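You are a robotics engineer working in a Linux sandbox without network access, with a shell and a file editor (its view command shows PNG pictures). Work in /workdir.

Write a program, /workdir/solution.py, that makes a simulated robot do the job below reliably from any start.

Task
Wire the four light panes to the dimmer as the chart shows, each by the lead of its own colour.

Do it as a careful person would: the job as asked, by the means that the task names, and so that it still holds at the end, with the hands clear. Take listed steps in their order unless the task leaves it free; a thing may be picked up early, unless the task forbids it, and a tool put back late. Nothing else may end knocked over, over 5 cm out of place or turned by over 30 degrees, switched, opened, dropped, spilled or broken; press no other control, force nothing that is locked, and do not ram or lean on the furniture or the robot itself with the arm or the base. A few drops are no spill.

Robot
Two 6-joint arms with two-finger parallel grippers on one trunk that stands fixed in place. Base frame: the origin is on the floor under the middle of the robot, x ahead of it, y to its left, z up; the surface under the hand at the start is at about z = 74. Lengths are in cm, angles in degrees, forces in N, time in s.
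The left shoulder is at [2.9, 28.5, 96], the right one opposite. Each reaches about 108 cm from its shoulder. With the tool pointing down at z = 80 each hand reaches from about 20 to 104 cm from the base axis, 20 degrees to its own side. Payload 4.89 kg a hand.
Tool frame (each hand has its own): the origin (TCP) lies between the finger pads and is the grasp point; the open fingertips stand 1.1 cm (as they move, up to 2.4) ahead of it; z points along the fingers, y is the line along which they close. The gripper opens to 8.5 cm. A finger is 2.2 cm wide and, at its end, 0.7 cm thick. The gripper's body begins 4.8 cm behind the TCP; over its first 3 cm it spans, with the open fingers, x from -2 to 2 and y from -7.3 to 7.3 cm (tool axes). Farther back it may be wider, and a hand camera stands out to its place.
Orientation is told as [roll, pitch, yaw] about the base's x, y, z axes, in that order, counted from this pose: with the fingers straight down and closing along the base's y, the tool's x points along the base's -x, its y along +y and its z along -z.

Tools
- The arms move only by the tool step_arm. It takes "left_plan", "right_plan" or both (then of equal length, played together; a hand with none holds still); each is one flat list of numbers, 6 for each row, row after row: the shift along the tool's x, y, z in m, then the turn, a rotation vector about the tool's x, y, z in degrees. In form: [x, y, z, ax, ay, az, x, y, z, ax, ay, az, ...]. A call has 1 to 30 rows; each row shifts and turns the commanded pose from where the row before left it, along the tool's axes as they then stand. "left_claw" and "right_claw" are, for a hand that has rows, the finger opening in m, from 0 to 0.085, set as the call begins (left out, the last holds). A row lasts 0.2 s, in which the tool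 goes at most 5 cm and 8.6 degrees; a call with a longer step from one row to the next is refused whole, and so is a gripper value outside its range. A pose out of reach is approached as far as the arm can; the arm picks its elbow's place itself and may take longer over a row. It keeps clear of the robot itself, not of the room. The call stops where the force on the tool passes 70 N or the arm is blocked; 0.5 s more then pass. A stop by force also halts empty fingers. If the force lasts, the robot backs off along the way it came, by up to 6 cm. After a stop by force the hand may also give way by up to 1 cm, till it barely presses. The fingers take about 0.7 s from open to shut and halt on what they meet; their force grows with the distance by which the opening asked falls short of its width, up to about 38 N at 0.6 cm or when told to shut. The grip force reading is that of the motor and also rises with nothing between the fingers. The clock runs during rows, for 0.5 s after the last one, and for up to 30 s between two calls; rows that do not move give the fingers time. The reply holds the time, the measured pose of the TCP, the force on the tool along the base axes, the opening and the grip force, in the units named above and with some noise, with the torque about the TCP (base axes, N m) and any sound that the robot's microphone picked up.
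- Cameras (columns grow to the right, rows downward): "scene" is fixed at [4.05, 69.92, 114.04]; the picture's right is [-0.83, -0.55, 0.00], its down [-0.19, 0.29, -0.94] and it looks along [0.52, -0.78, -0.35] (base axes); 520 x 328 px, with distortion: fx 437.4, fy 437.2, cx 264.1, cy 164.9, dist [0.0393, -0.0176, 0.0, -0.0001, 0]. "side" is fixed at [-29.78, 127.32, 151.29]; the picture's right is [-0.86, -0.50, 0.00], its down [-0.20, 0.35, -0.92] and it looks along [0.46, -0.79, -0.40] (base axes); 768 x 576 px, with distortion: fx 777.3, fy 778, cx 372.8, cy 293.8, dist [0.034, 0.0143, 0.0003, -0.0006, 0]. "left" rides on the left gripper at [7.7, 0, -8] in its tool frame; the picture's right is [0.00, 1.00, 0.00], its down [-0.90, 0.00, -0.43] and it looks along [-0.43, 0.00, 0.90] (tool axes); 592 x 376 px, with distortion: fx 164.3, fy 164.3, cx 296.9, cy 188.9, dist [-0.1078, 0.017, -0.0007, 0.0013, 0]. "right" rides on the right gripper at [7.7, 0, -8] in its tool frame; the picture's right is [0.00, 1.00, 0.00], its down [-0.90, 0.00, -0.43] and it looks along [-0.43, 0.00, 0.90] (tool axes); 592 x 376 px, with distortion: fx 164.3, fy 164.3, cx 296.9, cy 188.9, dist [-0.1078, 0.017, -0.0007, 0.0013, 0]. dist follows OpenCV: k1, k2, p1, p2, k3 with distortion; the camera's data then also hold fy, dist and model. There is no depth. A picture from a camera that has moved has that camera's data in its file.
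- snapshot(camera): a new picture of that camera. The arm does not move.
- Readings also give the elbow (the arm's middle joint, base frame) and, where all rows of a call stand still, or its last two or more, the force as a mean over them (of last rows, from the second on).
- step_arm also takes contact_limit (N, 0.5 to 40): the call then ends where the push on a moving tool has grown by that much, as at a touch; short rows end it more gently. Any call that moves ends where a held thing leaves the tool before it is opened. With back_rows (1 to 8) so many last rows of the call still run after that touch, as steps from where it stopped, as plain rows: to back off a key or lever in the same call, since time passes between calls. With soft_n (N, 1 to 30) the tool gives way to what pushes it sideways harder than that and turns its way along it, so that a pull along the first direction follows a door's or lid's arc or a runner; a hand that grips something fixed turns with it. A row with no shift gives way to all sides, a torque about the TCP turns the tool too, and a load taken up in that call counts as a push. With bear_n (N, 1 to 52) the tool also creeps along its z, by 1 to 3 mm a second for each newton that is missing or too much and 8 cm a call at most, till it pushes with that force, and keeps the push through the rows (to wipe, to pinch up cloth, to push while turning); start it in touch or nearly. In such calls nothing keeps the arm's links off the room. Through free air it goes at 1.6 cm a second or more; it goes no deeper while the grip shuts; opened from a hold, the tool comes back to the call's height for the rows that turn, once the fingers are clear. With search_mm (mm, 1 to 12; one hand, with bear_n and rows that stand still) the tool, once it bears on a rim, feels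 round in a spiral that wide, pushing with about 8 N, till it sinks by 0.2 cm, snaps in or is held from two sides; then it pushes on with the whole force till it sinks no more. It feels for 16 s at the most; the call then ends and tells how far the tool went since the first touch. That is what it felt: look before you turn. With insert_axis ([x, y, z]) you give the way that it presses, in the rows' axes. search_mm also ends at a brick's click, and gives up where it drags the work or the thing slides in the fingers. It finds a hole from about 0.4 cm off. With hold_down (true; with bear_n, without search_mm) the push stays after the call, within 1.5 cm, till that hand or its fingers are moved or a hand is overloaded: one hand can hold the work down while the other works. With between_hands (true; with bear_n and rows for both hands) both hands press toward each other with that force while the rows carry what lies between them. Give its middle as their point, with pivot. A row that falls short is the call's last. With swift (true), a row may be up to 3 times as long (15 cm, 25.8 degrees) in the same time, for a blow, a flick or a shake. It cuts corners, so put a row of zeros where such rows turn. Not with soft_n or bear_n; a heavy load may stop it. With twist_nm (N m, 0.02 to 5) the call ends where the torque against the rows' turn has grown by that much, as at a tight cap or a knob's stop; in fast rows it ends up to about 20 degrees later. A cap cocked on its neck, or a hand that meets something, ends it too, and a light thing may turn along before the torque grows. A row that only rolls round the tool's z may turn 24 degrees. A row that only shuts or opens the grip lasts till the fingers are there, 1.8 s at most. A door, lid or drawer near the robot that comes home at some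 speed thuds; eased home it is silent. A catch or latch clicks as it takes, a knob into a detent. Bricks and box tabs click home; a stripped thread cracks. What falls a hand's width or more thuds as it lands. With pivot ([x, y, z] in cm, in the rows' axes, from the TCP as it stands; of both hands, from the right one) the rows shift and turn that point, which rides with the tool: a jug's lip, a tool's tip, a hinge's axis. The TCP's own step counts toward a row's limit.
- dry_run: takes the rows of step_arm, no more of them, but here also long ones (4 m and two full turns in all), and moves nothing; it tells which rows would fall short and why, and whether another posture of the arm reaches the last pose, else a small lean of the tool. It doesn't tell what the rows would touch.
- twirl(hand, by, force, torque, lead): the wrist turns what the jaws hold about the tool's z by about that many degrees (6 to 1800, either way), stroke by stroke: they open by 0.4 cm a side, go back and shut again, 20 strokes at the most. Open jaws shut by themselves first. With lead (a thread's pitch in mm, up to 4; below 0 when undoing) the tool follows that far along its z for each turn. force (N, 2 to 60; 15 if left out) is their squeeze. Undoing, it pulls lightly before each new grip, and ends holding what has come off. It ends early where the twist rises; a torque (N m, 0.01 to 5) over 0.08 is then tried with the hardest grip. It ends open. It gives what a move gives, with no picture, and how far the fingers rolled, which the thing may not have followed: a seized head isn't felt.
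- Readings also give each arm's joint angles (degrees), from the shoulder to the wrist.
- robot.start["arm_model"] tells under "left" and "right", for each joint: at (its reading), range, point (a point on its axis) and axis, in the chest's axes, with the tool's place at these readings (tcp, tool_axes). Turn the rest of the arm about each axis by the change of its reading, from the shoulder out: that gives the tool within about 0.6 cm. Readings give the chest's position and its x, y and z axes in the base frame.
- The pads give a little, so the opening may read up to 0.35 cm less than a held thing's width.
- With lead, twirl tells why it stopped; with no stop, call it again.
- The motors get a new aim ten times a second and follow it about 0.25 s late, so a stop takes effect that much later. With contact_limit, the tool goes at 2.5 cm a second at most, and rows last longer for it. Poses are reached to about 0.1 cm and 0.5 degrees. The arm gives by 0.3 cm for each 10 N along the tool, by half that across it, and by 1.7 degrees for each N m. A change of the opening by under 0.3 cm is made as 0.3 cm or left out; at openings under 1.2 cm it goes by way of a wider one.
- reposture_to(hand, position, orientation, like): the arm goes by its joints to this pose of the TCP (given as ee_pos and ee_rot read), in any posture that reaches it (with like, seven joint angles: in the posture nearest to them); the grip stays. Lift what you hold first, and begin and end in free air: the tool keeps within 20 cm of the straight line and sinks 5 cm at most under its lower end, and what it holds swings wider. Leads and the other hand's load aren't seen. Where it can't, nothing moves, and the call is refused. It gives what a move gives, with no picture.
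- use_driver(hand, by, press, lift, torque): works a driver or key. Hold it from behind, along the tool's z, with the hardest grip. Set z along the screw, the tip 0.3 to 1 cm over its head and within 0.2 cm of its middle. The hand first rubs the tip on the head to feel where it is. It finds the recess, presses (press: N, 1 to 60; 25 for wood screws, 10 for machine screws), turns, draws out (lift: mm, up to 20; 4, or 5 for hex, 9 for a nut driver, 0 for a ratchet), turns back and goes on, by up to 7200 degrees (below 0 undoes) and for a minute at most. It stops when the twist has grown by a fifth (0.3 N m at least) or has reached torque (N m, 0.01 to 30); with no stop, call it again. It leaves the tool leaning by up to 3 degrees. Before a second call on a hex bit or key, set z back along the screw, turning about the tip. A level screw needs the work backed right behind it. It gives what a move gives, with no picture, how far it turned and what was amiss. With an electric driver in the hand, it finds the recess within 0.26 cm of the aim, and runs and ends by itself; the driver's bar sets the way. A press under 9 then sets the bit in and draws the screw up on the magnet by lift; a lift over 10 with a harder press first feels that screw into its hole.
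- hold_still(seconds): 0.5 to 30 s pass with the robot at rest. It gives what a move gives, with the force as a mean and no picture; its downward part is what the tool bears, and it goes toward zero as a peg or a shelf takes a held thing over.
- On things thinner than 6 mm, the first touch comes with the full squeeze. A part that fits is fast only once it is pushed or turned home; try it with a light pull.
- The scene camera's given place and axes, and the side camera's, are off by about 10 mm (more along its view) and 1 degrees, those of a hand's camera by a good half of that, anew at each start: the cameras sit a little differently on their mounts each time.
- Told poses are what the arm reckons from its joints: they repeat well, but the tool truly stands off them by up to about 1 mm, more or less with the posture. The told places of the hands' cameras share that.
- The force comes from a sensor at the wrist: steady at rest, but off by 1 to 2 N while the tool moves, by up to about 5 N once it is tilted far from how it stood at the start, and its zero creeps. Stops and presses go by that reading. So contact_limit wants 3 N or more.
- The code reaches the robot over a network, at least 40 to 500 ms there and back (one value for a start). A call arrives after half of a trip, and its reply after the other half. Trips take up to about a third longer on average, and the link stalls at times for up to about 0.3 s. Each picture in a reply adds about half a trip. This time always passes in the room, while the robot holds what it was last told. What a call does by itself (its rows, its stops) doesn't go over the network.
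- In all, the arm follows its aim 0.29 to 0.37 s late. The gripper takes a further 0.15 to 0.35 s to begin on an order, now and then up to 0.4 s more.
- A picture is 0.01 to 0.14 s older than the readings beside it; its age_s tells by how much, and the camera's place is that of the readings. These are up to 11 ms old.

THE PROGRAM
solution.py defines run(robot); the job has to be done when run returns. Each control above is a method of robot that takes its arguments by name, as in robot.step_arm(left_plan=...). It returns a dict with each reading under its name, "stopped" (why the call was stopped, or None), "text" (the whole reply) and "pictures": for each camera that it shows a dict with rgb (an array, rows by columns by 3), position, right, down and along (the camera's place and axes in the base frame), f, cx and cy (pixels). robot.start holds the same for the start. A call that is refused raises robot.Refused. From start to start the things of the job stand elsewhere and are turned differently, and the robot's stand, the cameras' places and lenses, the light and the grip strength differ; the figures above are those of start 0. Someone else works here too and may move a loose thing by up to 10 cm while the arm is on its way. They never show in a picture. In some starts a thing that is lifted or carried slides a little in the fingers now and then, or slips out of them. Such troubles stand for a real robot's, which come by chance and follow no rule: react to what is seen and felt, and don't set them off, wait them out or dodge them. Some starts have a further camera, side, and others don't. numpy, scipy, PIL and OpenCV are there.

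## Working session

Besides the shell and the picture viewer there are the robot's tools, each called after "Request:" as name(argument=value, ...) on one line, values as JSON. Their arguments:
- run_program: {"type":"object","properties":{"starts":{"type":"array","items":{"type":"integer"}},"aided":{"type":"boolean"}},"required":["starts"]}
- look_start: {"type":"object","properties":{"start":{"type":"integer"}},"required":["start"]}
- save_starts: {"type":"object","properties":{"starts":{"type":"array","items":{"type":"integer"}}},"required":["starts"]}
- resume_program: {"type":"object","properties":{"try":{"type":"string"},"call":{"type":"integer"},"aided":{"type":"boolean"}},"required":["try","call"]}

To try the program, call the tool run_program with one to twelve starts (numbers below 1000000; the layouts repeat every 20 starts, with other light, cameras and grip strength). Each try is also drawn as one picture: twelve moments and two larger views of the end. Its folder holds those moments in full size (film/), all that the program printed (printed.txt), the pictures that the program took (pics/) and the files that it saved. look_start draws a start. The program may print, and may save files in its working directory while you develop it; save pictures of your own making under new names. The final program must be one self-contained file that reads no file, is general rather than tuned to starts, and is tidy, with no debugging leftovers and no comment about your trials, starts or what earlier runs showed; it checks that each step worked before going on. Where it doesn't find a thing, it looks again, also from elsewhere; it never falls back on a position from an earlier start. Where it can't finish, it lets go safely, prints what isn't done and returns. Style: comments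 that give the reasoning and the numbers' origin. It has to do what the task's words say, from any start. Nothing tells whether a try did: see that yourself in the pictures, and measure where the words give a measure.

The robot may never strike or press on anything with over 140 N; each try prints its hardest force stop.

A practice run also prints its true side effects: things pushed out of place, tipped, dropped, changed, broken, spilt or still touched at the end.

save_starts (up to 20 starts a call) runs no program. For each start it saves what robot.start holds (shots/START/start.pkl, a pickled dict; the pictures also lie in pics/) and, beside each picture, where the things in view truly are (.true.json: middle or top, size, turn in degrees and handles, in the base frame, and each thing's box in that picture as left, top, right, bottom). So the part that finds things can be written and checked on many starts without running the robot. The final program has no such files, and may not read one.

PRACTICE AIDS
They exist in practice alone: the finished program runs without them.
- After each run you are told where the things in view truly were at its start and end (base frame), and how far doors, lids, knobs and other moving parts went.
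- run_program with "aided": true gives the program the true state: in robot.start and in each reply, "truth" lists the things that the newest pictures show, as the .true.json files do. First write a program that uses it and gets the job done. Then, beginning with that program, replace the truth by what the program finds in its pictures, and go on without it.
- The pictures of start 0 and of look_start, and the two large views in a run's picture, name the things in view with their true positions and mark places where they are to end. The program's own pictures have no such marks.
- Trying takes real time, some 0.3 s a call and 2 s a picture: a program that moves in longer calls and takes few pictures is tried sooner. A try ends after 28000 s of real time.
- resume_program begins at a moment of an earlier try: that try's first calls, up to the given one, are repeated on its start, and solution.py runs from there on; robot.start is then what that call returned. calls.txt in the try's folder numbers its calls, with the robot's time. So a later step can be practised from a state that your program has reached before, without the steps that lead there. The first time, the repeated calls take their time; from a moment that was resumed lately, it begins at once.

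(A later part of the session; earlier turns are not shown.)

```bash
cd /workdir && cat src/f_rig.py src/e_arm.py
```

```text
# ---------------------------------------------------------------- moving

class Trouble(Exception):
    """A step did not work."""


class Rig:
    """The robot, with what is known of the room that it has to keep clear of."""

    def __init__(self, robot):
        self.robot, self.reading = robot, robot.start
        self.arms = {hand: Arm(hand, robot.start) for hand in HANDS}
        self.cameras = {hand: Camera() for hand in HANDS}
        self.boxes = []

    def pose(self, hand):
        roll, pitch, yaw = self.reading[hand + "_ee_rot"]
        joints = self.reading[hand + "_joint angles"]
        # The first and last joints make the yaw; the two arms are mirror images.
        yaw += 360 * round((self.arms[hand].side * (joints[-1] - joints[0]) - yaw) / 360)
        return Pose(self.reading[hand + "_ee_pos"], [roll, pitch, yaw])

    def gap(self, hand):
        return self.reading[hand + "_finger_gap"]

    def force(self, hand):
        return np.array(self.reading[hand + "_contact_force"])

    def heard(self, sound):
        return any(line.startswith("heard") and sound in line for line in self.reading["text"].splitlines())

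    def look(self, hand):
        return View(self.robot.snapshot(camera=hand)["pictures"][hand], self.cameras[hand])

    def move(self, routes, opening=None, step=4.0, rest=0, **options):
        """Take each hand named straight through its list of poses, then rest for some rows.
        Gives why the robot stopped early, or None."""
        paths = {}
        for hand, route in routes.items():
            paths[hand] = [self.pose(hand)]
            for pose in route:
                paths[hand] += paths[hand][-1].towards(pose, step)
        count = max(map(len, paths.values())) - 1 + rest
        for first in range(0, count, 30):
            orders = dict(options)
            parts = {hand: (path + path[-1:] * count)[first:min(first + 30, count) + 1] for hand, path in paths.items()}
            for hand, part in parts.items():
                orders[hand + "_plan"] = [value for a, b in zip(part, part[1:]) for value in a.row_to(b)]
                if opening is not None:
                    orders[hand + "_claw"] = opening / 100
            try:
                self.reading = self.robot.step_arm(**orders)
            except self.robot.Refused as refusal:
                raise Trouble(f"a move was refused: {refusal}") from refusal
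            if self.reading["stopped"]:
                return self.reading["stopped"]
            # A load bends the arm by up to 2 cm; more than that means that it could not follow.
            if not all(self.pose(hand).is_near(part[-1], 3.0) for hand, part in parts.items()):
                return "the arm fell short"
        return None

    def grip(self, hand, opening):
        # One row at rest lasts until the fingers are there.
        self.move({hand: []}, opening, rest=1)

    def settle(self, hand, pose):
        """A long move may miss by two millimetres, a short one by half a millimetre."""
        if np.linalg.norm(self.pose(hand).place - pose.place) > 0.1:
            self.move({hand: [pose]}, rest=1, contact_limit=8)

    def room(self, hand, pose, opening, other=None):
        """The room left round an arm at this pose, with the other arm's balls as given or as it stands."""
        balls = self.arms[hand].balls(pose, opening)
        if balls is None:
            return -np.inf
        if other is None:
            mate = other_hand(hand)
            other = self.arms[mate].balls(self.pose(mate), self.gap(mate))
        return min(room_to_boxes(balls, self.boxes), np.inf if other is None else room_between(balls, other) - 0.3)

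    def route(self, hand, goal, opening):
        """A way to the goal that stays above the leads and clear of the boxes and the other arm, or None.
        The first that is about as roomy as its ends is taken, failing that the roomiest."""
        start = self.pose(hand)
        opening = max(opening, self.gap(hand))
        if self.room(hand, goal, opening) < 0:
            return None
        best = (0.1, None)
        lowest = TABLE_Z if start.at_height(goal.place[2]).is_near(goal, 1.0) else TRAVEL_Z     # straight up or down needs no height
        for height, back in ((lowest, 0), (TRAVEL_Z, 7), (TRAVEL_Z + 6, 7), (OVER_SCREENS_Z, 0), (OVER_SCREENS_Z, 9),
                             (OVER_SCREENS_Z, -6), (TRAVEL_Z, 16), (OVER_SCREENS_Z + 10, 12)):
            first, last = (pose.at_height(max(pose.place[2], height)) for pose in (start, goal))
            route = [first, first.shifted([-back, 0, 0]), last.shifted([-back, 0, 0]), last, goal]
            route = [b for a, b in zip([start] + route, route) if np.linalg.norm(b.place - a.place) > 0.01 or b is goal]
            steps = [start] + [pose for a, b in zip([start] + route, route) for pose in a.towards(b, 2.0)]
            # The arm may stand a hair beyond the limits that plans keep to; that must not hold it there.
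            rooms = list(itertools.dropwhile(np.isinf, (self.room(hand, pose, opening) for pose in steps)))
            if min(rooms) >= min(1.2, rooms[0], rooms[-1]) - 0.3:
                return route
            best = max(best, (min(rooms), route), key=lambda choice: choice[0])
        return best[1]

    def travel(self, hand, goal, opening=None, **options):
        """Go to the goal by a free way and come to rest there."""
        route = self.route(hand, goal, opening or 0.0)
        if route is None:
            raise Trouble(f"the {hand} hand has no free way")
        stopped = self.move({hand: route}, opening, rest=1, **options)
        if stopped or not self.pose(hand).is_near(goal, 1.0):
            raise Trouble(f"the {hand} hand did not arrive: {stopped}")


def other_hand(hand):
    return HANDS[1 - HANDS.index(hand)]


# ---------------------------------------------------------------- the arms and the room they need

FINGERTIP = 2.41        # how far the nearly shut fingers reach past the TCP, found by touching the table
OPENING = 2.2           # 0.55 cm of play on each side of a plug, and little room for a cord to get between
TRAVEL_Z = TABLE_Z + 11.0           # the fingertips pass 2 cm over the boxes' feet, and 4 over seated plugs
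OVER_SCREENS_Z = TABLE_Z + 25.0     # and here 3 cm over the screens' frames


class Pose:
    """A place of the TCP with its orientation as [roll, pitch, yaw]. The yaw may pass 180, which
    says which way round the wrist is wound."""

    def __init__(self, place, angles):
        self.place, self.angles = np.array(place, float), np.array(angles, float)
        self.axes = attitude(*self.angles)

    def shifted(self, shift):
        return Pose(self.place + shift, self.angles)

    def at_height(self, z):
        return Pose([*self.place[:2], z], self.angles)

    def is_near(self, other, distance):
        return np.linalg.norm(other.place - self.place) < distance and np.abs(other.angles - self.angles).max() < 6

    def row_to(self, other):
        """The row of step_arm that leads to the other pose."""
        turn = Rotation.from_matrix(self.axes.T @ other.axes).as_rotvec(degrees=True)
        return (self.axes.T @ (other.place - self.place) / 100).tolist() + turn.tolist()

    def towards(self, other, step=4.0):
        """Even steps to the other pose, within a row's limits of 5 cm and 8.6 degrees."""
        shift, turn = other.place - self.place, other.angles - self.angles
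        count = max(1, int(np.ceil(max(np.linalg.norm(shift) / step, np.abs(turn).sum() / 8.0))))
        return [Pose(self.place + shift * k / count, self.angles + turn * k / count) for k in range(1, count + 1)]


@functools.lru_cache(maxsize=None)
def hand_balls(opening):
    """Balls (x, y, z, radius; tool axes) that fill the hand, after its outline in the fixed cameras' pictures."""
    balls = []
    for x, side in itertools.product((-1, 1), (-1, 1)):
        for back in (0.45, 1.3, 2.2, 3.2):      # the pads
            balls.append((0.7 * x, side * (opening / 2 + 0.3 + 0.15 * back), FINGERTIP - back, 0.45))
        for back, span, follows in ((4.5, 3.2, 1), (5.4, 4.3, 1), (6.6, 5.1, 0.7), (7.6, 5.9, 0.5),
                                    (8.6, 6.6, 0.2), (10.2, 5.8, 0)):       # outer links, at an opening of 2
            balls.append((0.55 * x, side * (span - 0.9 + follows * (opening - 2) / 2), FINGERTIP - back, 0.9))
        for back, follows in ((4.7, 1.0), (6.0, 0.7), (7.3, 0.4), (8.8, 0.1)):      # the broad inner links
            balls.append((1.3 * x, side * (1.4 + follows * opening / 2), FINGERTIP - back, 0.75))
    balls += [(*(1.9 * unit(angle)[:2]), -9.4, 2.1) for angle in range(0, 360, 45)]      # the round body
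    balls += [(0.0, 0.0, z, 4.0) for z in (-12.0, -14.5, -17.0, -19.5)]
    balls += [(x, y, -9.5, 2.3) for x in (6.0, 8.4) for y in (-1.0, 1.0)]       # the camera
    balls += [(-4.3, y, z, 2.3) for y in (-1.2, 1.2) for z in (-9.3, -12.0)]      # the block opposite it
    return np.array(balls)


class Arm:
    """One arm's shape: a turning base, two long links in an upright plane, and an offset wrist."""

    def __init__(self, hand, start):
        model = start["arm_model"][hand]
        in_base = np.array(start["chest position"]) + np.array(model["point"] + [model["tcp"]]) @ start["chest axes"]
        self.base, shoulder, _, elbow, wrist_1, wrist_2, _, tcp = in_base
        self.side = 1.0 if hand == "left" else -1.0
        across, tool_z = np.array(model["axis"][1]), np.array(model["tool_axes"][2])

        def in_plane(link):
            return np.linalg.norm(link - (link @ across) * across)

        self.upper, self.fore = in_plane(elbow - shoulder), in_plane(wrist_1 - elbow)
        self.offset = abs((wrist_2 - self.base) @ across)
        self.tool = (tcp - wrist_2) @ tool_z
        self.wrist = np.linalg.norm(tcp - self.tool * tool_z - wrist_2)
        # Out to its own side and up, where the other arm can work under it.
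        self.parked = Pose([36, 38 * self.side, TABLE_Z + 44], [0, 0, 0])
        self.parked_balls = self.balls(self.parked, OPENING)

    def balls(self, pose, opening):
        """Balls that fill the hand, the wrist and the forearm at this pose; None if it is out of reach."""
        centre = pose.place - self.tool * pose.axes[:, 2]
        dx, dy, _ = centre - self.base
        if np.hypot(dx, dy) < self.offset + 6:
            return None
        heading = np.degrees(np.arctan2(dy, dx) + self.side * np.arcsin(self.offset / np.hypot(dx, dy)))
        ahead, across = unit(heading), unit(heading + 90)
        link = np.cross(pose.axes[:, 2], across)
        link /= np.linalg.norm(link)
        wrist_2 = centre - self.wrist * link
        wrist_1 = wrist_2 + self.side * self.offset * across
        out, up = (wrist_1 - self.base) @ ahead, wrist_1[2] - self.base[2]
        span = np.hypot(out, up)
        # The last joint stops at 175 degrees. The yaw tells which of its turns is meant.
        roll = np.degrees(np.arctan2(np.cross(link, pose.axes[:, 0]) @ pose.axes[:, 2], -link @ pose.axes[:, 0]))
        roll += 360 * np.round((pose.angles[2] - heading - roll) / 360)
        if not 16 < span < self.upper + self.fore - 1.0 or abs(roll) > 171:
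            return None
        rise = np.arctan2(up, out) + np.arccos((self.upper ** 2 + span ** 2 - self.fore ** 2) / (2 * self.upper * span))
        elbow = self.base + self.upper * (np.cos(rise) * ahead + np.sin(rise) * UP)
        hand = hand_balls(round(opening, 1)).copy()
        hand[:, :3] = pose.place + hand[:, :3] @ pose.axes.T
        housings = [centre, wrist_2, (wrist_1 + wrist_2) / 2, *np.linspace(wrist_1, elbow, 6)]
        return np.vstack([hand, np.column_stack([housings, np.full(len(housings), 5.5)])])


def room_to_blocks(balls, origin, yaw, blocks):
    """The least distance from these balls to blocks, each given as (from, to) in: behind the origin, to its left, above the table."""
    local = (balls[:, :3] - [*origin[:2], TABLE_Z]) @ np.array([unit(yaw), unit(yaw + 90), UP]).T
    return min((np.linalg.norm(np.maximum(np.maximum(low - local, local - high), 0), axis=1) - balls[:, 3]).min()
               for low, high in blocks)


def room_to_boxes(balls, boxes):
    """The least distance from these balls to the boxes and their plugs, the chart behind them and the wall on the right."""
    room = np.inf
    for box in boxes:
        blocks = [((0, -box.width / 2, -9), (BOX_DEPTH, box.width / 2, BOX_HEIGHT))]
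        if box.is_dimmer:
            beyond = [((13, -32, -9), (60, 32, 10)), ((18, -32, -9), (60, 32, 36)), ((-90, -99, -9), (60, -62, 99))]
            room = min(room, room_to_blocks(balls, box.middle, 0.0, beyond))
        else:
            blocks += [((FRAME_FROM, -box.width / 2, -9), (FRAME_FROM + FRAME_THICKNESS, box.width / 2, FRAME_HEIGHT))]
        blocks += [((-BODY_LENGTH - RELIEF_LENGTH, box.offsets[index] - PLUG_RADIUS, SOCKET_HEIGHT - PLUG_RADIUS),
                    (0, box.offsets[index] + PLUG_RADIUS, SOCKET_HEIGHT + PLUG_RADIUS)) for index in box.plugged]
        room = min(room, room_to_blocks(balls, box.middle, box.yaw, blocks))
    return room


def room_between(balls, others):
    distances = np.linalg.norm(balls[:, None, :3] - others[None, :, :3], axis=-1)
    return (distances - balls[:, None, 3] - others[None, :, 3]).min()
```

```bash
cd /workdir && cat src/g_plan.py src/b_view.py
```

```text
# ---------------------------------------------------------------- choosing grasps and holds

GRASP_Z = TABLE_Z + FINGERTIP + 0.06    # the fingertips just clear the table
GRASP_BACK = 0.25       # the TCP behind the body's middle: the pads then end 0.45 cm short of its front
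FRAME_OPENING = 4.5     # 1.5 cm of play on each side of a screen's frame, which leans where it stands on a cord
CORD_GAPS = (0.1, 0.75)     # what the fingers read when shut on a cord of 0.3 cm, or on two
PLUG_DROP = GRASP_Z - TABLE_Z - PLUG_RADIUS     # a held plug's axis below the TCP
PIN_REACH = GRASP_BACK + BODY_LENGTH / 2 + PIN_LENGTH       # its pin's tip ahead of the TCP
ROLLS = (0.0, -12.0, 10.0, 17.0)    # of the plugging hand, towards the box's middle; more, and a finger's link meets the box
HOLD_FORCE = 45.0       # a box slides at about 7 N and a plug latches at 16; this makes the box stand about 30
HOLD_PULL = 8.0         # the holding hand also draws the box towards the plug, by half of what that takes
ARM_GIVE = 0.04         # cm for each newton, sideways at the fingertips


class Grasp:
    """A way to take a plug. With a `socket`, (box, index), it holds the plug squarely, fit for going in
    there; without one it only serves to move the plug. `gaps` bound what the shut fingers should read."""

    def __init__(self, plug, hand, pose, opening=OPENING, gaps=(0.95, 1.2), socket=None):
        self.plug, self.hand, self.pose, self.opening, self.gaps, self.socket = plug, hand, pose, opening, gaps, socket
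        self.tips = pose.place + FINGERTIP * pose.axes[:, 2]
        self.by_cord = gaps == CORD_GAPS

    def is_like(self, other):
        """Whether the other took hold of the same plug's body, or of the same piece of cord."""
        return (self.plug.colour, self.by_cord) == (other.plug.colour, other.by_cord) \
            and np.linalg.norm(self.tips - other.tips) < 2.0


def way_down(arm, pose, opening):
    """Balls that fill the arm's way straight down to this pose on the table; None if it is out of reach."""
    way = [arm.balls(pose.at_height(z), opening) for z in (TRAVEL_Z + 1, TABLE_Z + 8, TABLE_Z + 5, pose.place[2])]
    return None if any(balls is None for balls in way) else np.vstack(way)


def room_for_grasp(arms, hand, boxes, pose, opening):
    """The least room while the hand comes down to this pose, with the other one parked."""
    balls = way_down(arms[hand], pose, opening)
    if balls is None:
        return -np.inf
    return min(room_to_boxes(balls, boxes), room_between(balls, arms[other_hand(hand)].parked_balls) - 1.0)


def square_grasp(arms, boxes, plug, socket):
    """The grasp from straight above with the pin pointing away from the camera, or None."""
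    hand = plugging_hand(*socket)
    place = plug.middle - GRASP_BACK * unit(plug.heading)
    # The wrist cannot reach a gap of 18 degrees, but the shutting pads turn a plug by half of that.
    for skew, turns in itertools.product((0, 5, -5, 10, -10), (0, 360, -360)):
        pose = Pose([*place[:2], GRASP_Z], [0, 0, wrap(plug.heading) + skew + turns])
        if room_for_grasp(arms, hand, boxes, pose, OPENING) > 0.3:
            return Grasp(plug, hand, pose, socket=socket)
    return None


def both_hands_grasps(plug, tips, pitch, yaw, opening, gaps):
    """All the ways for either hand to bring its fingertips to this place and attitude."""
    for hand, flip, turns in itertools.product(HANDS, (0, 180), (0, 360, -360)):
        pose = Pose(tips, [0, pitch, wrap(yaw + flip) + turns])
        yield Grasp(plug, hand, pose.shifted(-FINGERTIP * pose.axes[:, 2]), opening, gaps)


def body_grasps(cords, plug):
    """Ways to take a plug by its body just to move it: askew, leaning, or over the cords beside it. Each as (cost, grasp)."""
    for back, skew, lift, pitch in itertools.product((0.0, 1.0, -1.1), (0, 25, -25, 45, -45), (0.0, 0.3), (0, 20, -20)):
        if not (pitch and lift) and not (back and abs(skew) > 30):
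            opening = OPENING + 3.6 * np.sin(np.radians(skew)) ** 2
            tips = plug.middle - back * unit(plug.heading)
            tips[2] = GRASP_Z - FINGERTIP + lift + 1.1 * abs(np.sin(np.radians(pitch)))     # a leaning pad's corner is lower
            low, high = cords.under(tips, plug.heading + skew, 1.3, opening / 2 + 0.8)
            # Lifted by a cord's thickness the fingertips pass over the cords on the table, and still reach below the axis.
            cost = high + low * (0.2 if lift else 1.0) + lift + abs(skew) / 100 + abs(pitch) / 40 + 0.15 * abs(back)
            for grasp in both_hands_grasps(plug, tips, pitch, plug.heading + skew, opening, (0.9, 1.25 + abs(skew) / 25)):
                yield cost, grasp


def cord_grasps(cords, plug):
    """Ways to take a plug by a free stretch of its cord, which draws it out from under others. Each as (cost, grasp)."""
    for middle, heading, length, scatter in cords.stretches(plug):
        # Once it is drawn along, the plug lies in line with that stretch. A single straight cord scatters by 0.25 cm.
        trailing = Plug(plug.colour, middle + length * unit(heading) + PLUG_RADIUS * UP, heading, plug.score)
        cost = 0.5 + length / 20 + 6 * max(0.0, scatter - 0.25) + sum(cords.under(middle, heading, 1.5, 2.1, but=plug.colour))
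        for grasp in both_hands_grasps(trailing, middle + 0.06 * UP, 0, heading, OPENING, CORD_GAPS):
            yield cost, grasp


def cheapest_grasp(arms, boxes, choices, tried):
    """Of these (cost, grasp) the best for which there is room, or None."""
    def surcharge(grasp):
        # Far over on the other side an arm may be stopped by the other's shoulder.
        crossing = max(0.0, -arms[grasp.hand].side * grasp.pose.place[1]) / 20
        repeats = sum(1.5 + 0.5 * (other.hand == grasp.hand) for other in tried if grasp.is_like(other))
        return crossing + repeats + abs(grasp.pose.angles[2]) / 1000

    choices = [(cost + surcharge(grasp), grasp) for cost, grasp in choices]
    best = (np.inf, None)
    for cost, grasp in sorted(choices, key=lambda choice: choice[0]):
        if cost < best[0]:
            room = room_for_grasp(arms, grasp.hand, boxes, grasp.pose, grasp.opening)
            if room > 0.2:
                best = min(best, (cost + max(0.0, 1.0 - room), grasp), key=lambda choice: choice[0])
    return best[1]


def plugging_hand(box, index):
    """The hand on the socket's side of the box, so that the arms do not cross when the other holds it."""
    return "left" if box.offsets[index] > 0 else "right"


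def plugging_pose(box, index, depth, roll=0.0):
    """The TCP's pose with the held plug's pin this deep in the socket. The plug is round, so the hand may roll."""
    tip = Pose(box.at(depth, box.offsets[index]), [roll, 0, box.yaw])
    return tip.shifted(tip.axes @ [PIN_REACH, 0.0, -PLUG_DROP])


def way_in(arm, box, index, roll):
    """Balls that fill the arm's way into this socket and back up; None if it is out of reach."""
    way = [arm.balls(plugging_pose(box, index, depth, roll).shifted(rise * UP), OPENING)
           for depth, rise in ((PIN_LENGTH, 0), (PIN_LENGTH, 2.5), (PIN_LENGTH, 4.8), (-2.0, 2.5))]
    return None if any(balls is None for balls in way) else np.vstack(way)


def viewing_pose(target, angles, distance, sight=24.0, aside=0.0):
    """The pose from which the hand's camera sees the target at this distance, `sight` degrees off the
    tool's z. The camera sits at [7.7, 0, -8] in the tool's axes; the fingers hide all from 32 degrees on."""
    pose, sight = Pose(target, angles), np.radians(sight)
    return pose.shifted(pose.axes @ (distance * np.array([np.sin(sight), 0, -np.cos(sight)]) - [7.7, -aside, -8]))


def helping_poses(box, place):
    """Where a hand can keep a box from being dragged by the cord that runs under it at this place. It takes a screen by
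    the frame's middle, where the upright bar is. The dimmer is too deep for that: the fingertips go before its top edge."""
    if box.is_dimmer:
        left = np.clip((place - box.middle) @ unit(box.yaw + 90), 2 - box.width / 2, box.width / 2 - 2)
        tcp, turns = box.at(-2.0, left, BOX_HEIGHT - SOCKET_HEIGHT - 1.3 + FINGERTIP), (0, 90, -90, 45, -45)
    else:
        tcp, turns = box.at(FRAME_FROM + FRAME_THICKNESS / 2, 0.0, FRAME_HEIGHT - SOCKET_HEIGHT), (-90, 90)
    return sorted((Pose(tcp, [0, 0, box.yaw + turn]) for turn in turns), key=lambda pose: abs(pose.angles[2]))


def best_hold(arms, boxes, box, index, hand):
    """How the other hand is to hold the box down while `hand` plugs this socket: its pose, with the
    shut fingertips on the box's top, and the roll of the plugging hand. None if there is no room."""
    arm, holder = arms[hand], arms[other_hand(hand)]
    ways = {roll: way_in(arm, box, index, roll) for roll in arm.side * np.array(ROLLS)}
    swept = {roll: way for roll, way in ways.items() if way is not None and room_to_boxes(way, boxes) > 0.1}
    corners = np.array(list(itertools.product((0, BOX_DEPTH), (-box.width / 2, box.width / 2))))
    choices = []
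    for behind, lever in itertools.product((2.5, 4.5, 6.5) if box.is_dimmer else (2.5,), np.arange(4.0, 15.1, 1.2)):
        spot = np.array([behind, box.offsets[index] - arm.side * lever])
        # The box turns about the fingertips when the push's moment passes that of the friction at its
        # corners: 0.55 of their load, which is their share of the hold and of about 12 N of weight.
        load = 3 + HOLD_FORCE * np.prod(1 - np.abs(corners - spot) / [BOX_DEPTH, box.width], axis=1)
        stands = 0.55 * load @ np.linalg.norm(corners - spot, axis=1) / lever
        if abs(spot[1]) < box.width / 2 - 1.6:
            for lean, tip_back, turn, roll in itertools.product((0, 12, 24), range(-36, 37, 12), range(-90, 91, 30), swept):
                awkward = np.hypot(lean, tip_back) / 5 + abs(turn) / 30 + abs(roll) / 5
                choices.append((awkward - min(stands, 30), *spot, lean, tip_back, turn, roll))
    best = (0.2, None)
    for _, behind, left, lean, tip_back, turn, roll in sorted(choices):
        leaning = Rotation.from_euler("ZXY", [box.yaw, arm.side * lean, -tip_back], degrees=True)
        pose = Pose(box.at(behind, left, BOX_HEIGHT - SOCKET_HEIGHT),
                    (leaning * Rotation.from_euler("z", turn, degrees=True)).as_euler("xyz", degrees=True))
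        pose = pose.shifted(-FINGERTIP * pose.axes[:, 2])
        balls = holder.balls(pose, 0.0)
        # The pads themselves are meant to touch, so the room to the boxes is judged a little higher up.
        room = -np.inf if balls is None else room_to_boxes(balls + [0, 0, 1.8, 0], boxes)
        if room > best[0]:
            room = min(room, room_between(balls, swept[roll]) - 0.3)
        if room > best[0]:
            best = (room, (pose, roll))
            if room > 1.1:
                break
    return best[1]


# ---------------------------------------------------------------- pictures

class Camera:
    """What is learnt about a hand camera: the error of its told mount (shift and turn in its own
    axes), and the colour in which it sees the bare table."""

    def __init__(self):
        self.mount = np.zeros(6)
        self.white = None


class View:
    """One picture of a hand camera."""

    FREE_ROWS = 200     # the gripper fills the picture from about here down

    def __init__(self, picture, camera):
        self.picture, self.camera = picture, camera
        self.axes = np.array([picture["right"], picture["down"], picture["along"]], float)
        self.told_place = np.array(picture["position"], float)
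        self.rgb = np.asarray(picture["rgb"], np.float32)
        self._features = {}
        if camera.white is None:
            camera.white = self.table_colour()

    @property
    def place(self):
        return self.told_place + self.camera.mount[:3] @ self.axes

    def project(self, points):
        """Pixels (column, row) of points; those behind or far beside the lens get -1000."""
        mount = self.camera.mount
        turn = Rotation.from_rotvec(mount[3:], degrees=True).as_matrix()
        q = ((points - self.told_place) @ self.axes.T - mount[:3]) @ turn
        depth = np.maximum(q[..., 2], 0.5)
        x, y = q[..., 0] / depth, q[..., 1] / depth
        k1, k2, p1, p2, k3 = self.picture["dist"]
        r2 = x * x + y * y
        gain = 1 + r2 * (k1 + r2 * (k2 + r2 * k3))
        column = self.picture["f"] * (x * gain + 2 * p1 * x * y + p2 * (r2 + 2 * x * x)) + self.picture["cx"]
        row = self.picture["fy"] * (y * gain + p1 * (r2 + 2 * y * y) + 2 * p2 * x * y) + self.picture["cy"]
        return np.where(((q[..., 2] > 0.5) & (r2 < 7))[..., None], np.stack([column, row], -1), -1000.0)

    def shows(self, pixels, rows=FREE_ROWS):
        return ((pixels[..., 0] > 1) & (pixels[..., 0] < self.rgb.shape[1] - 2)
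                & (pixels[..., 1] > 1) & (pixels[..., 1] < rows))

    @staticmethod
    def sample(image, pixels):
        """The image's values at a two-dimensional array of pixels."""
        return cv2.remap(image, pixels.astype(np.float32), None, cv2.INTER_LINEAR)

    def table_colour(self):
        """Dividing by this cancels the camera's brightness and cast. A camera's first picture is mostly
        bare table, so the median of the lighter half leaves out leads, boxes and shadows."""
        x, y = np.meshgrid(np.arange(26.0, 56.0, 0.7), np.arange(-36.0, 36.0, 0.7))
        pixels = self.project(np.stack([x, y, np.full_like(x, TABLE_Z)], -1))
        seen = self.sample(self.rgb, pixels)[self.shows(pixels)]
        light = seen.sum(1)
        return np.median(seen[light >= np.median(light)], axis=0)

    def chroma(self):
        """Each pixel's chroma as a complex number whose angle is the hue; shade leaves it unchanged."""
        if "chroma" not in self._features:
            r, g, b = np.moveaxis(self.rgb / self.camera.white, -1, 0)
            total = r + g + b + 0.1     # the 0.1 keeps the grain of black areas from counting as colour
            self._features["chroma"] = ((r - g) + 1.155j * ((r + g) / 2 - b)) / total
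        return self._features["chroma"]

    def feature(self, kind):
        """How much each pixel is of this kind ("white" or a colour): about 0 for no, 1 for yes."""
        if kind not in self._features:
            if kind == "white":
                image = (self.rgb / self.camera.white).min(-1)
            else:
                hue, usual = COLOURS[kind]
                chroma = self.chroma() * np.exp(-1j * np.radians(hue))
                # Red and amber are only 32 degrees apart, so their share falls to nothing 22 degrees off.
                strict = 2.5 if kind in ("red", "amber") else 1.0
                image = np.clip((chroma.real - strict * np.maximum(np.abs(chroma.imag) - 0.015, 0)) / usual, 0, 1.2)
            self._features[kind] = image.astype(np.float32)
        return self._features[kind]
```

```bash
cd /workdir && cat src/c_rings.py src/d_plugs.py
```

```text
# ---------------------------------------------------------------- the dimmer and the screens

CLEAR_BOX = 0.3     # a box in plain view scores 0.4 to 0.85 in the search, anything else under 0.3


class Box:
    """The dimmer or a screen. `middle` lies on its front between the sockets, `yaw` is the way
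    in which plugs go in, and `kinds` are its rings from the robot's left to its right."""

    def __init__(self, kinds, middle, yaw):
        self.kinds, self.middle, self.yaw = kinds, np.array(middle, float), yaw
        self.is_dimmer = len(kinds) == 4
        self.width = DIMMER_WIDTH if self.is_dimmer else SCREEN_WIDTH
        pitch = DIMMER_PITCH if self.is_dimmer else SCREEN_PITCH
        self.offsets = pitch * ((len(kinds) - 1) / 2 - np.arange(len(kinds)))
        self.plugged = {}       # socket index -> colour of the plug in it

    def at(self, behind, left, up=0.0):
        """A point told from the middle of the front."""
        return self.middle + behind * unit(self.yaw) + left * unit(self.yaw + 90) + up * UP

    def socket(self, index):
        return self.at(0.0, self.offsets[index])


def ring_radii(kind):
    """A ring's inner and outer radius."""
    return (0.55, 0.85) if kind == "white" else (0.55, 1.05)


def ring_image(view, kind):
    """An image in which rings of this kind stand out from the front that they are printed on."""
    if kind == "white":
        return view.feature(kind)
    # The wood is of nearly the hue of red and amber, so a soft measure of likeness is used here.
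    hue, usual = COLOURS[kind]
    chroma = view.chroma() * np.exp(-1j * np.radians(hue))
    return ((chroma.real - np.abs(chroma.imag)) / usual).astype(np.float32)


def socket_map(view, kind, plug, xs, ys):
    """For each place (x, y) at the sockets' height: how clearly a socket that faces the robot shows
    there, by its ring or, if `plug` names a colour, by the plug in it."""
    x, y = np.meshgrid(xs, ys, indexing="ij")
    centres = np.stack([x, y, np.full_like(x, TABLE_Z + SOCKET_HEIGHT)], -1)
    # Over a ring's width the projection is as good as linear.
    middle = view.project(centres)
    across = view.project(centres + [0.0, 1.0, 0.0]) - middle
    upward = view.project(centres + UP) - middle
    if plug:
        body = [view.sample(view.feature(plug), view.project(centres - [out, 0.0, 0.0]) + aside * across)
                for out, aside in itertools.product((0.6, 1.3, 2.0), (-0.3, 0.3))]
        clear = 0.4 * np.sort(body, axis=0)[1]      # 0.4 is a usual ring's contrast
    else:
        image = ring_image(view, kind)
        inner, outer = ring_radii(kind)
        contrasts = []
        for angle in np.radians(np.arange(0, 360, 30)):
            spoke = np.cos(angle) * across + np.sin(angle) * upward
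            on, inside, outside = (view.sample(image, middle + radius * spoke)
                                   for radius in ((inner + outer) / 2, 0.3 * inner, outer + 0.4))
            contrasts.append(on - np.maximum(inside, outside))
        clear = np.sort(contrasts, axis=0)[2:6].mean(0)     # a cord may hide a spoke or two
    whole = view.shows(middle + 1.3 * upward, View.FREE_ROWS + 10) & view.shows(middle - 1.3 * upward)
    return np.where(whole, np.maximum(clear, 0), 0).astype(np.float32)


def match_ring(view, kind, centre, yaw, reach, plugged=False):
    """The pixel of the ring within `reach` of `centre`, empty or with a plug in it, or None."""
    step = 0.04
    inner, outer = ring_radii(kind)
    half = int((outer + 0.35) / step)
    down, aside = step * np.mgrid[-half:half + 1, -half:half + 1]
    shape = (np.hypot(down, aside) > inner) & (np.hypot(down, aside) < outer)
    sight = centre - view.place
    if plugged:
        # The plug's body hides a band of the front. It is dark beside a white ring, and of a piece with a coloured one.
        slant = np.array([-sight[2], sight @ unit(yaw + 90)]) / (sight @ unit(yaw))
        out = np.clip((down * slant[0] + aside * slant[1]) / (slant @ slant), 0, BODY_LENGTH)
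        shape[np.hypot(down - out * slant[0], aside - out * slant[1]) < PLUG_RADIUS] = kind != "white"
    pixel = np.linalg.norm(sight) / view.picture["f"]
    template = cv2.GaussianBlur(shape.astype(np.float32), (0, 0), 0.7 * pixel / step)
    n = half + int(reach / step)
    down, aside = step * np.mgrid[-n:n + 1, -n:n + 1]
    pixels = view.project(centre + aside[..., None] * unit(yaw + 90) - down[..., None] * UP)
    fit = cv2.matchTemplate(view.sample(ring_image(view, kind), pixels), template, cv2.TM_CCOEFF_NORMED)
    i, j = np.unravel_index(np.argmax(fit), fit.shape)
    whole = view.shows(pixels[i:i + 2 * half + 1:half, j:j + 2 * half + 1:half], View.FREE_ROWS + 15).all()
    if fit[i, j] < 0.7 or not whole or not (0 < i < len(fit) - 1 and 0 < j < len(fit) - 1):
        return None
    di, dj = ((a - c) / (2 * (a - 2 * b + c)) for a, b, c in (fit[i - 1:i + 2, j], fit[i, j - 1:j + 2]))
    return view.project(centre + step * ((j + dj + half - n) * unit(yaw + 90) - (i + di + half - n) * UP))


def search_box(view, kinds, known=None, maps=None):
    """The best fitting pose of a box with these rings, as (score, Box). A `known` box is looked for, with its
    plugs, only 13 cm round its last place: nobody moves a thing by more than 10. `maps` keeps the work done."""
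    dx, dy = 0.25, 0.12     # the view is less sharp in depth
    xs, ys = np.arange(38.0, 78.0, dx), np.arange(-52.0, 52.0, dy)
    maps = {} if maps is None else maps
    box = Box(kinds, [0, 0, TABLE_Z + SOCKET_HEIGHT], 0.0)
    keys = [(kind, known and known.plugged.get(index)) for index, kind in enumerate(kinds)]
    for key in set(keys) - set(maps):
        # The root evens out strong and faint rings; widening the peaks allows for the camera's error.
        maps[key] = cv2.GaussianBlur(cv2.dilate(np.sqrt(socket_map(view, *key, xs, ys)), np.ones((3, 5))), (0, 0), 1.0)
    allowed = np.hypot(xs[:, None] - known.middle[0], ys[None, :] - known.middle[1]) < 13 if known else 1.0
    best = (0.0, None)
    for yaw, scale in itertools.product(np.arange(-44, 45, 2.0) + (known.yaw if known else 0.0), (0.94, 1.0, 1.06)):
        shifted = []
        for key, offset in zip(keys, box.offsets):
            x, y, _ = scale * offset * unit(yaw + 90)
            shift = np.float32([[1, 0, -y / dy], [0, 1, -x / dx]])
            shifted.append(cv2.warpAffine(maps[key], shift, (len(ys), len(xs)), flags=cv2.INTER_NEAREST))
        score = (0.7 * np.min(shifted, axis=0) + 0.3 * np.mean(shifted, axis=0)) * allowed
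        i, j = np.unravel_index(np.argmax(score), score.shape)
        if score[i, j] > best[0]:
            best = (float(score[i, j]), Box(kinds, [xs[i], ys[j], box.middle[2]], float(yaw)))
    return best


def find_boxes(views):
    """The dimmer and the two screens, whichever colours share a screen; None if one is not seen clearly."""
    maps = [{} for _ in views]

    def best_of(orders):
        return max((search_box(view, kinds, maps=done) for kinds in orders for view, done in zip(views, maps)),
                   key=lambda found: found[0])

    screens = {pair: best_of([pair, pair[::-1]]) for pair in itertools.combinations(COLOURS, 2)}
    choices = [[screens[a], screens[b]] for a, b in itertools.combinations(screens, 2) if not set(a) & set(b)]
    found = [best_of([("white",) * 4])] + max(choices, key=lambda two: two[0][0] + two[1][0])
    return [box for _, box in found] if min(score for score, _ in found) > CLEAR_BOX else None


def sight_rings(views, boxes, reach):
    """All the rings that these views show near their expected places: (view, box, index, pixel)."""
    sightings = []
    for view, box in itertools.product(views, boxes):
        for index, kind in enumerate(box.kinds):
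            to_camera = view.place - box.socket(index)
            distance = np.linalg.norm(to_camera)
            # Rings that are far off or seen at a glancing angle are only a few pixels across.
            if distance < 45 and -to_camera @ unit(box.yaw) > 0.4 * distance:
                pixel = match_ring(view, kind, box.socket(index), box.yaw, reach, index in box.plugged)
                if pixel is not None:
                    sightings.append((view, box, index, pixel))
    return sightings


def adjust(sightings, boxes, mounts=(), yaw_doubt=20.0):
    """Fit the boxes' poses, and these camera mounts, to the sightings. Gives the misses in pixels."""
    def place(values):
        for k, box in enumerate(boxes):
            box.middle, box.yaw = values[4 * k:4 * k + 3].copy(), values[4 * k + 3]
        for k, mount in enumerate(mounts):
            mount[:] = values[4 * len(boxes) + 6 * k:][:6]

    def misses():
        return np.array([view.project(box.socket(index)) - pixel for view, box, index, pixel in sightings])

    def residuals(values):
        place(values)
        miss = misses() / scatter
        miss /= (1 + (miss ** 2).sum(1, keepdims=True) / 9) ** 0.25     # outliers count for less
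        return np.concatenate([miss.ravel(), (values - expected) / doubt])

    # An empty ring is matched to about 0.3 pixels, one with a plug in it five times less well.
    scatter = np.array([[1.5 if index in box.plugged else 0.3] for _, box, index, _ in sightings])
    start = np.concatenate([[*box.middle, box.yaw] for box in boxes] + list(mounts))
    expected = np.concatenate([[*box.middle[:2], TABLE_Z + SOCKET_HEIGHT, box.yaw] for box in boxes]
                              + [np.zeros(6)] * len(mounts))
    doubt = np.array([5.0, 5.0, 0.07, yaw_doubt] * len(boxes) + [0.6] * 6 * len(mounts))
    place(least_squares(residuals, start, x_scale=doubt).x)
    return np.linalg.norm(misses(), axis=1)


# ---------------------------------------------------------------- plugs and the chart

# How well things fit a plug's outline: a plug in plain view by over 0.85; one that is partly covered,
# two cords side by side, or a brass nut, by under 0.8.
CLEAR_PLUG, SURE_PLUG = 0.8, 0.9


class Plug:
    """A loose plug: the middle of its body, and the heading of its pin."""

    def __init__(self, colour, middle, heading, score):
        self.colour, self.middle, self.heading, self.score = colour, middle, heading, score


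def plug_outline(view, middle, heading, step):
    """A plug's coloured parts as this camera sees them, laid into the level plane through its axis."""
    along, aside = np.meshgrid(np.arange(-3.0, 2.61, step), np.arange(-1.3, 1.31, step), indexing="ij")
    sight = view.place - middle
    slant_along, slant_aside = sight @ unit(heading) / sight[2], sight @ unit(heading + 90) / sight[2]
    outline = np.zeros(along.shape, np.float32)
    rear = -BODY_LENGTH / 2
    for start, end, radius in ((rear, -rear, PLUG_RADIUS), (rear - RELIEF_LENGTH, rear, 0.3), (-9.0, rear, 0.15)):
        # The sight line is within `radius` of the axis between the heights mid - half and mid + half.
        k = 1 + slant_aside ** 2
        mid, half = -aside * slant_aside / k, np.sqrt(np.maximum(radius ** 2 * k - aside ** 2, 0)) / k
        at, spread = along + mid * slant_along, half * abs(slant_along)
        outline[(half > 0) & (at + spread > start) & (at - spread < end)] = 1
    pixel = np.linalg.norm(sight) / view.picture["f"]
    return cv2.GaussianBlur(outline, (0, 0), 0.8 * pixel / step)


def fit_plug(view, colour, middle, headings, reach, step=0.1):
    """The plug that best explains the picture within `reach` of `middle`, with one of these headings."""
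    best = Plug(colour, middle, 0.0, 0.0)
    n = int(round(reach / step))
    for heading in headings:
        outline = plug_outline(view, middle, heading, step)
        along, aside = np.meshgrid(-3.0 + step * np.arange(-n, outline.shape[0] + n),
                                   -1.3 + step * np.arange(-n, outline.shape[1] + n), indexing="ij")
        pixels = view.project(middle + along[..., None] * unit(heading) + aside[..., None] * unit(heading + 90))
        patch = view.sample(view.feature(colour), pixels)
        # The shape has to agree, and there must be about a plug's worth of colour; a cord has a third of it.
        amount = cv2.matchTemplate(patch, outline, cv2.TM_CCORR) / (outline ** 2).sum()
        fit = cv2.matchTemplate(patch, outline, cv2.TM_CCOEFF_NORMED) * np.minimum(amount / 0.45, 1)
        i, j = np.unravel_index(np.argmax(fit), fit.shape)
        if fit[i, j] > best.score:
            place = middle + step * ((i - n) * unit(heading) + (j - n) * unit(heading + 90))
            best = Plug(colour, place, wrap(heading), float(fit[i, j]))
    return best


def hidden_by_boxes(view, points, boxes):
    """Which of these points near the table lie in or behind a box or a seated plug, as the camera sees it."""
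    hidden = np.zeros(points.shape[:-1], bool)
    sight = view.place - points
    sight = sight / sight[..., 2:]
    for box in boxes:
        blocks = [(-0.1, BOX_DEPTH + 25, 0.0, box.width / 2, height) for height in (0.0, 2.0, 4.0, 6.0)]
        blocks += [(-BODY_LENGTH - RELIEF_LENGTH, 0.0, box.offsets[index], 0.8, SOCKET_HEIGHT - PLUG_RADIUS)
                   for index in box.plugged]
        for front, back, left, half_width, height in blocks:
            local = points + height * sight - box.at(0.0, left)
            behind, aside = local @ unit(box.yaw), local @ unit(box.yaw + 90)
            hidden |= (behind > front) & (behind < back) & (np.abs(aside) < half_width)
    return hidden


def find_plugs(view, colour, boxes):
    """All that may be a loose plug of this colour, as far from the camera as a plug is some pixels wide."""
    step = 0.15
    x, y = np.meshgrid(*(np.arange(c - 36, c + 36, step) for c in view.place[:2]), indexing="ij")
    points = np.stack([x, y, np.full_like(x, TABLE_Z + PLUG_RADIUS)], -1)
    pixels = view.project(points)
    usable = view.shows(pixels, View.FREE_ROWS + 15) & ~hidden_by_boxes(view, points, boxes)
    # Blurring by a plug's radius leaves a plug much stronger than a cord.
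    thick = cv2.GaussianBlur(view.sample(view.feature(colour), pixels) * usable, (0, 0), PLUG_RADIUS / step)
    peaks = np.argwhere((thick == cv2.dilate(thick, np.ones((11, 11)))) & (thick > max(0.2, 0.55 * thick.max())))
    plugs = []
    for i, j in sorted(peaks, key=lambda peak: -thick[tuple(peak)])[:8]:
        plug = fit_plug(view, colour, points[i, j], np.arange(0, 360, 12), 0.9)
        plug = fit_plug(view, colour, plug.middle, plug.heading + np.arange(-9, 10, 1.5), 0.25, 0.05)
        if plug.score > 0.4:
            plugs.append(plug)
    return distinct(plugs)


def distinct(plugs):
    """The plugs by falling score, without the weaker of two at one place."""
    kept = []
    for plug in sorted(plugs, key=lambda p: -p.score):
        if all(np.linalg.norm(plug.middle - other.middle) > 1.3 for other in kept):
            kept.append(plug)
    return kept


def loose_plugs(views, colour, boxes):
    """The plugs of this colour that lie on the table, the clearest first. A cord that hangs near a camera
    may look as thick as a plug, but another camera then sees nothing at that place on the table."""
    plugs = []
    for view in views:
        for plug in find_plugs(view, colour, boxes):
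            fits = [fit_plug(other, colour, plug.middle, [plug.heading], 0.5) for other in views
                    if other.shows(other.project(plug.middle)) and not hidden_by_boxes(other, plug.middle, boxes)]
            if len(fits) > 1:
                middle, score = np.mean([fit.middle for fit in fits], axis=0), np.mean([fit.score for fit in fits])
                plugs.append(Plug(colour, middle, plug.heading, score))
    return distinct(plugs)


def plug_in_socket(view, box, index, colour):
    """Whether this picture shows a plug of this colour in the socket, be it home or part way in."""
    # From 1.5 to 2.5 cm in front of the socket there is the plug's body in either case.
    points = np.array([[box.at(-out, box.offsets[index] + aside) for out in (1.5, 2.0, 2.5)] for aside in (-0.3, 0, 0.3)])
    # A plug there gives over 0.47, the wood behind an empty socket under 0.35.
    return np.median(view.sample(view.feature(colour), view.project(points))) > 0.42


def runs_under(view, box, colour):
    """Where a cord of this colour crosses the table right up to the box's front, or None."""
    out, left = np.meshgrid(np.arange(0.4, 2.0, 0.15), np.arange(-box.width / 2 - 0.2, box.width / 2 + 0.3, 0.1), indexing="ij")
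    points = box.at(-out[..., None], left[..., None], 0.15 - SOCKET_HEIGHT)
    strip = view.sample(cv2.dilate(view.feature(colour), np.ones((2, 2))), view.project(points) + 0.5)
    # Each line along the front has to meet it. A cord gives over 0.24, bare table under 0.12.
    return points[0, strip[0].argmax()] if strip.max(1).min() > 0.17 else None


def runs_off(views, colour, x):
    """Where a cord of this colour passes this x on its way towards the robot, as (place, heading), or None.
    Straight pieces of 4 cm are tried, also above the table: a cord arches before it bends over an edge."""
    y, z = (grid.ravel() for grid in np.meshgrid(np.arange(-48.0, 48.0, 0.1), np.arange(0.15, SOCKET_HEIGHT, 0.2)))
    middles = np.stack([np.full_like(y, x), y, TABLE_Z + z], -1)
    best = (0.18, None)     # a cord gives over 0.24 in both pictures, anything else under 0.12
    for heading in range(120, 241, 5):
        points = middles[:, None] + np.arange(-2.0, 2.1, 0.5)[:, None] * unit(heading)
        seen = np.min([view.sample(view.feature(colour), view.project(points)).mean(1) for view in views], axis=0)
        if seen.max() > best[0]:
            best = (seen.max(), (middles[seen.argmax()], heading))
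    return best[1]


class Cords:
    """The cords within `reach` of `centre`, but for the end of `plug`, as maps: those on the table and those
    above it. A point in space holds a cord only if all the pictures show one there."""

    STEP = 0.15

    def __init__(self, views, boxes, centre, reach, plug=None):
        self.corner = centre[:2] - reach
        span = np.arange(0, 2 * reach, self.STEP)
        heights = np.arange(0.15, SOCKET_HEIGHT + 0.3, 0.3)     # no cord hangs higher than the sockets
        z, x, y = np.meshgrid(TABLE_Z + heights, self.corner[0] + span, self.corner[1] + span, indexing="ij")
        points = np.stack([x, y, z], -1).reshape(-1, len(span), 3)
        witnesses, denied = np.zeros(points.shape[:2], int), np.zeros(points.shape[:2], bool)
        votes = {colour: witnesses.copy() for colour in COLOURS}
        for view in views:
            pixels, sight = view.project(points), view.place - points
            # A picture tells nothing where a box is in the line of sight: the wood passes for red or amber.
            behind = points - sight * (points[..., 2:] - TABLE_Z) / sight[..., 2:]
            tells = view.shows(pixels) & ~hidden_by_boxes(view, behind, boxes)
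            # Widening the cords by a pixel allows for the cameras' errors.
            seen = {colour: view.sample(cv2.dilate(view.feature(colour), np.ones((2, 2))), pixels + 0.5) > 0.22 for colour in COLOURS}
            witnesses += tells
            denied |= tells & ~np.any(list(seen.values()), axis=0)
            if plug:
                across = np.cross(sight, unit(plug.heading))
                own = np.abs(((points - plug.middle) * across).sum(-1)) < (PLUG_RADIUS + 0.4) * np.linalg.norm(across, axis=-1)
            for colour in COLOURS:
                if plug and abs(wrap(COLOURS[colour][0] - COLOURS[plug.colour][0])) < 45:   # a plug's rim may take a near hue
                    seen[colour] &= ~own
                votes[colour] += tells & seen[colour]
        # In some of the pictures another cord may lie in front, so the colour goes by the majority.
        filled = {colour: (~denied & (2 * count > witnesses)).reshape(z.shape) for colour, count in votes.items()}
        self.places = np.stack([x[0], y[0]], -1)
        self.low = {colour: cells[0] for colour, cells in filled.items()}
        # One picture alone cannot tell heights; and seen from two, a cord on the table blurs up to about 1 cm.
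        self.high = {colour: (cells & (witnesses.reshape(z.shape) > 1))[heights > 1.0].any(0) for colour, cells in filled.items()}
        self.all = {colour: cells[0] | (cells & (witnesses.reshape(z.shape) > 2)).any(0) for colour, cells in filled.items()}

    def under(self, place, yaw, half_length, half_width, but=None):
        """About how many cm of cord lie on the table in this rectangle, and how many hang over it; but for one colour."""
        along, aside = np.meshgrid(np.arange(-half_length, half_length, 0.1), np.arange(-half_width, half_width, 0.1))
        points = place[:2] + along[..., None] * unit(yaw)[:2] + aside[..., None] * unit(yaw + 90)[:2]
        i, j = np.clip(np.round((points - self.corner) / self.STEP).astype(int), 0, len(self.places) - 1).T
        covered = (np.any([cells[i, j] for colour, cells in layer.items() if colour != but], axis=0) for layer in (self.low, self.high))
        return [cells.sum() * 0.1 ** 2 / 0.6 for cells in covered]      # a cord maps 0.6 cm wide

    def stretches(self, plug):
        """Places where the cord that leaves this plug lies on the table, each as (middle, heading towards
        the plug, length of cord to the plug, scatter in cm about a straight line)."""
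        own = self.all[plug.colour]
        # A front spreads from the plug along the cord, over the gaps that crossing cords leave in its map.
        reached = np.linalg.norm(self.places - plug.middle[:2], axis=-1) < 2.4
        way, length = cv2.dilate(own.astype(np.uint8), np.ones((7, 7))) > 0, np.where(reached, 0.0, np.inf)
        for far in np.arange(2.4, 14.0, self.STEP):
            front = (cv2.dilate(reached.astype(np.uint8), np.ones((3, 3))) > 0) & way & ~reached
            length[front], reached = far, reached | front
        places, lengths = self.places[own], length[own]
        for place, far in zip(places[::12], lengths[::12]):
            near = np.linalg.norm(places - place, axis=1) < 1.8
            if 3.4 < far < 12 and near.sum() > 40:
                middle = places[near].mean(0)
                spreads, directions = np.linalg.eigh(np.cov(places[near].T))
                dx, dy = directions[:, 1] * np.sign((places[near][np.argmin(lengths[near])] - middle) @ directions[:, 1])
                yield np.array([*middle, TABLE_Z]), np.degrees(np.arctan2(dy, dx)), far, np.sqrt(spreads[0])


def read_chart(view, dimmer):
    """The colours for the dimmer's sockets 1 to 4, or None. The chart's rows name these sockets in
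    turn, and each has a patch of its colour: four patches in an evenly spaced column."""
    step = 0.15
    up, left = np.meshgrid(np.arange(38.0, -4.0, -step), np.arange(36.0, -36.0, -step), indexing="ij")
    # The chart stands some 24 cm behind the dimmer's front; the limits below allow for a third more or less.
    pixels = view.project(dimmer.middle + np.stack([np.full_like(up, 24.0), left, up], -1))
    patches = []
    for colour in COLOURS:
        mask = ((view.sample(view.feature(colour), pixels) > 0.45) & view.shows(pixels)).astype(np.uint8)
        _, _, stats, centres = cv2.connectedComponentsWithStats(cv2.morphologyEx(mask, cv2.MORPH_OPEN, np.ones((9, 9))))
        patches.append([(colour, step * centre) for size, centre in zip(step * stats[1:, 2:4], centres[1:])
                        if size.max() < 5.0])
    best = (0.7, None)
    for column in itertools.product(*(found[:8] for found in patches)):
        column = sorted(column, key=lambda patch: patch[1][1])
        steps = np.diff([centre for _, centre in column], axis=0)
        drift, pitch = steps.mean(0)
        unevenness = np.abs(steps - steps.mean(0)).max()
        if 2.5 < pitch < 7.0 and abs(drift) < pitch / 2 and unevenness < best[0]:
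            best = (unevenness, [colour for colour, _ in column])
    return best[1]
```

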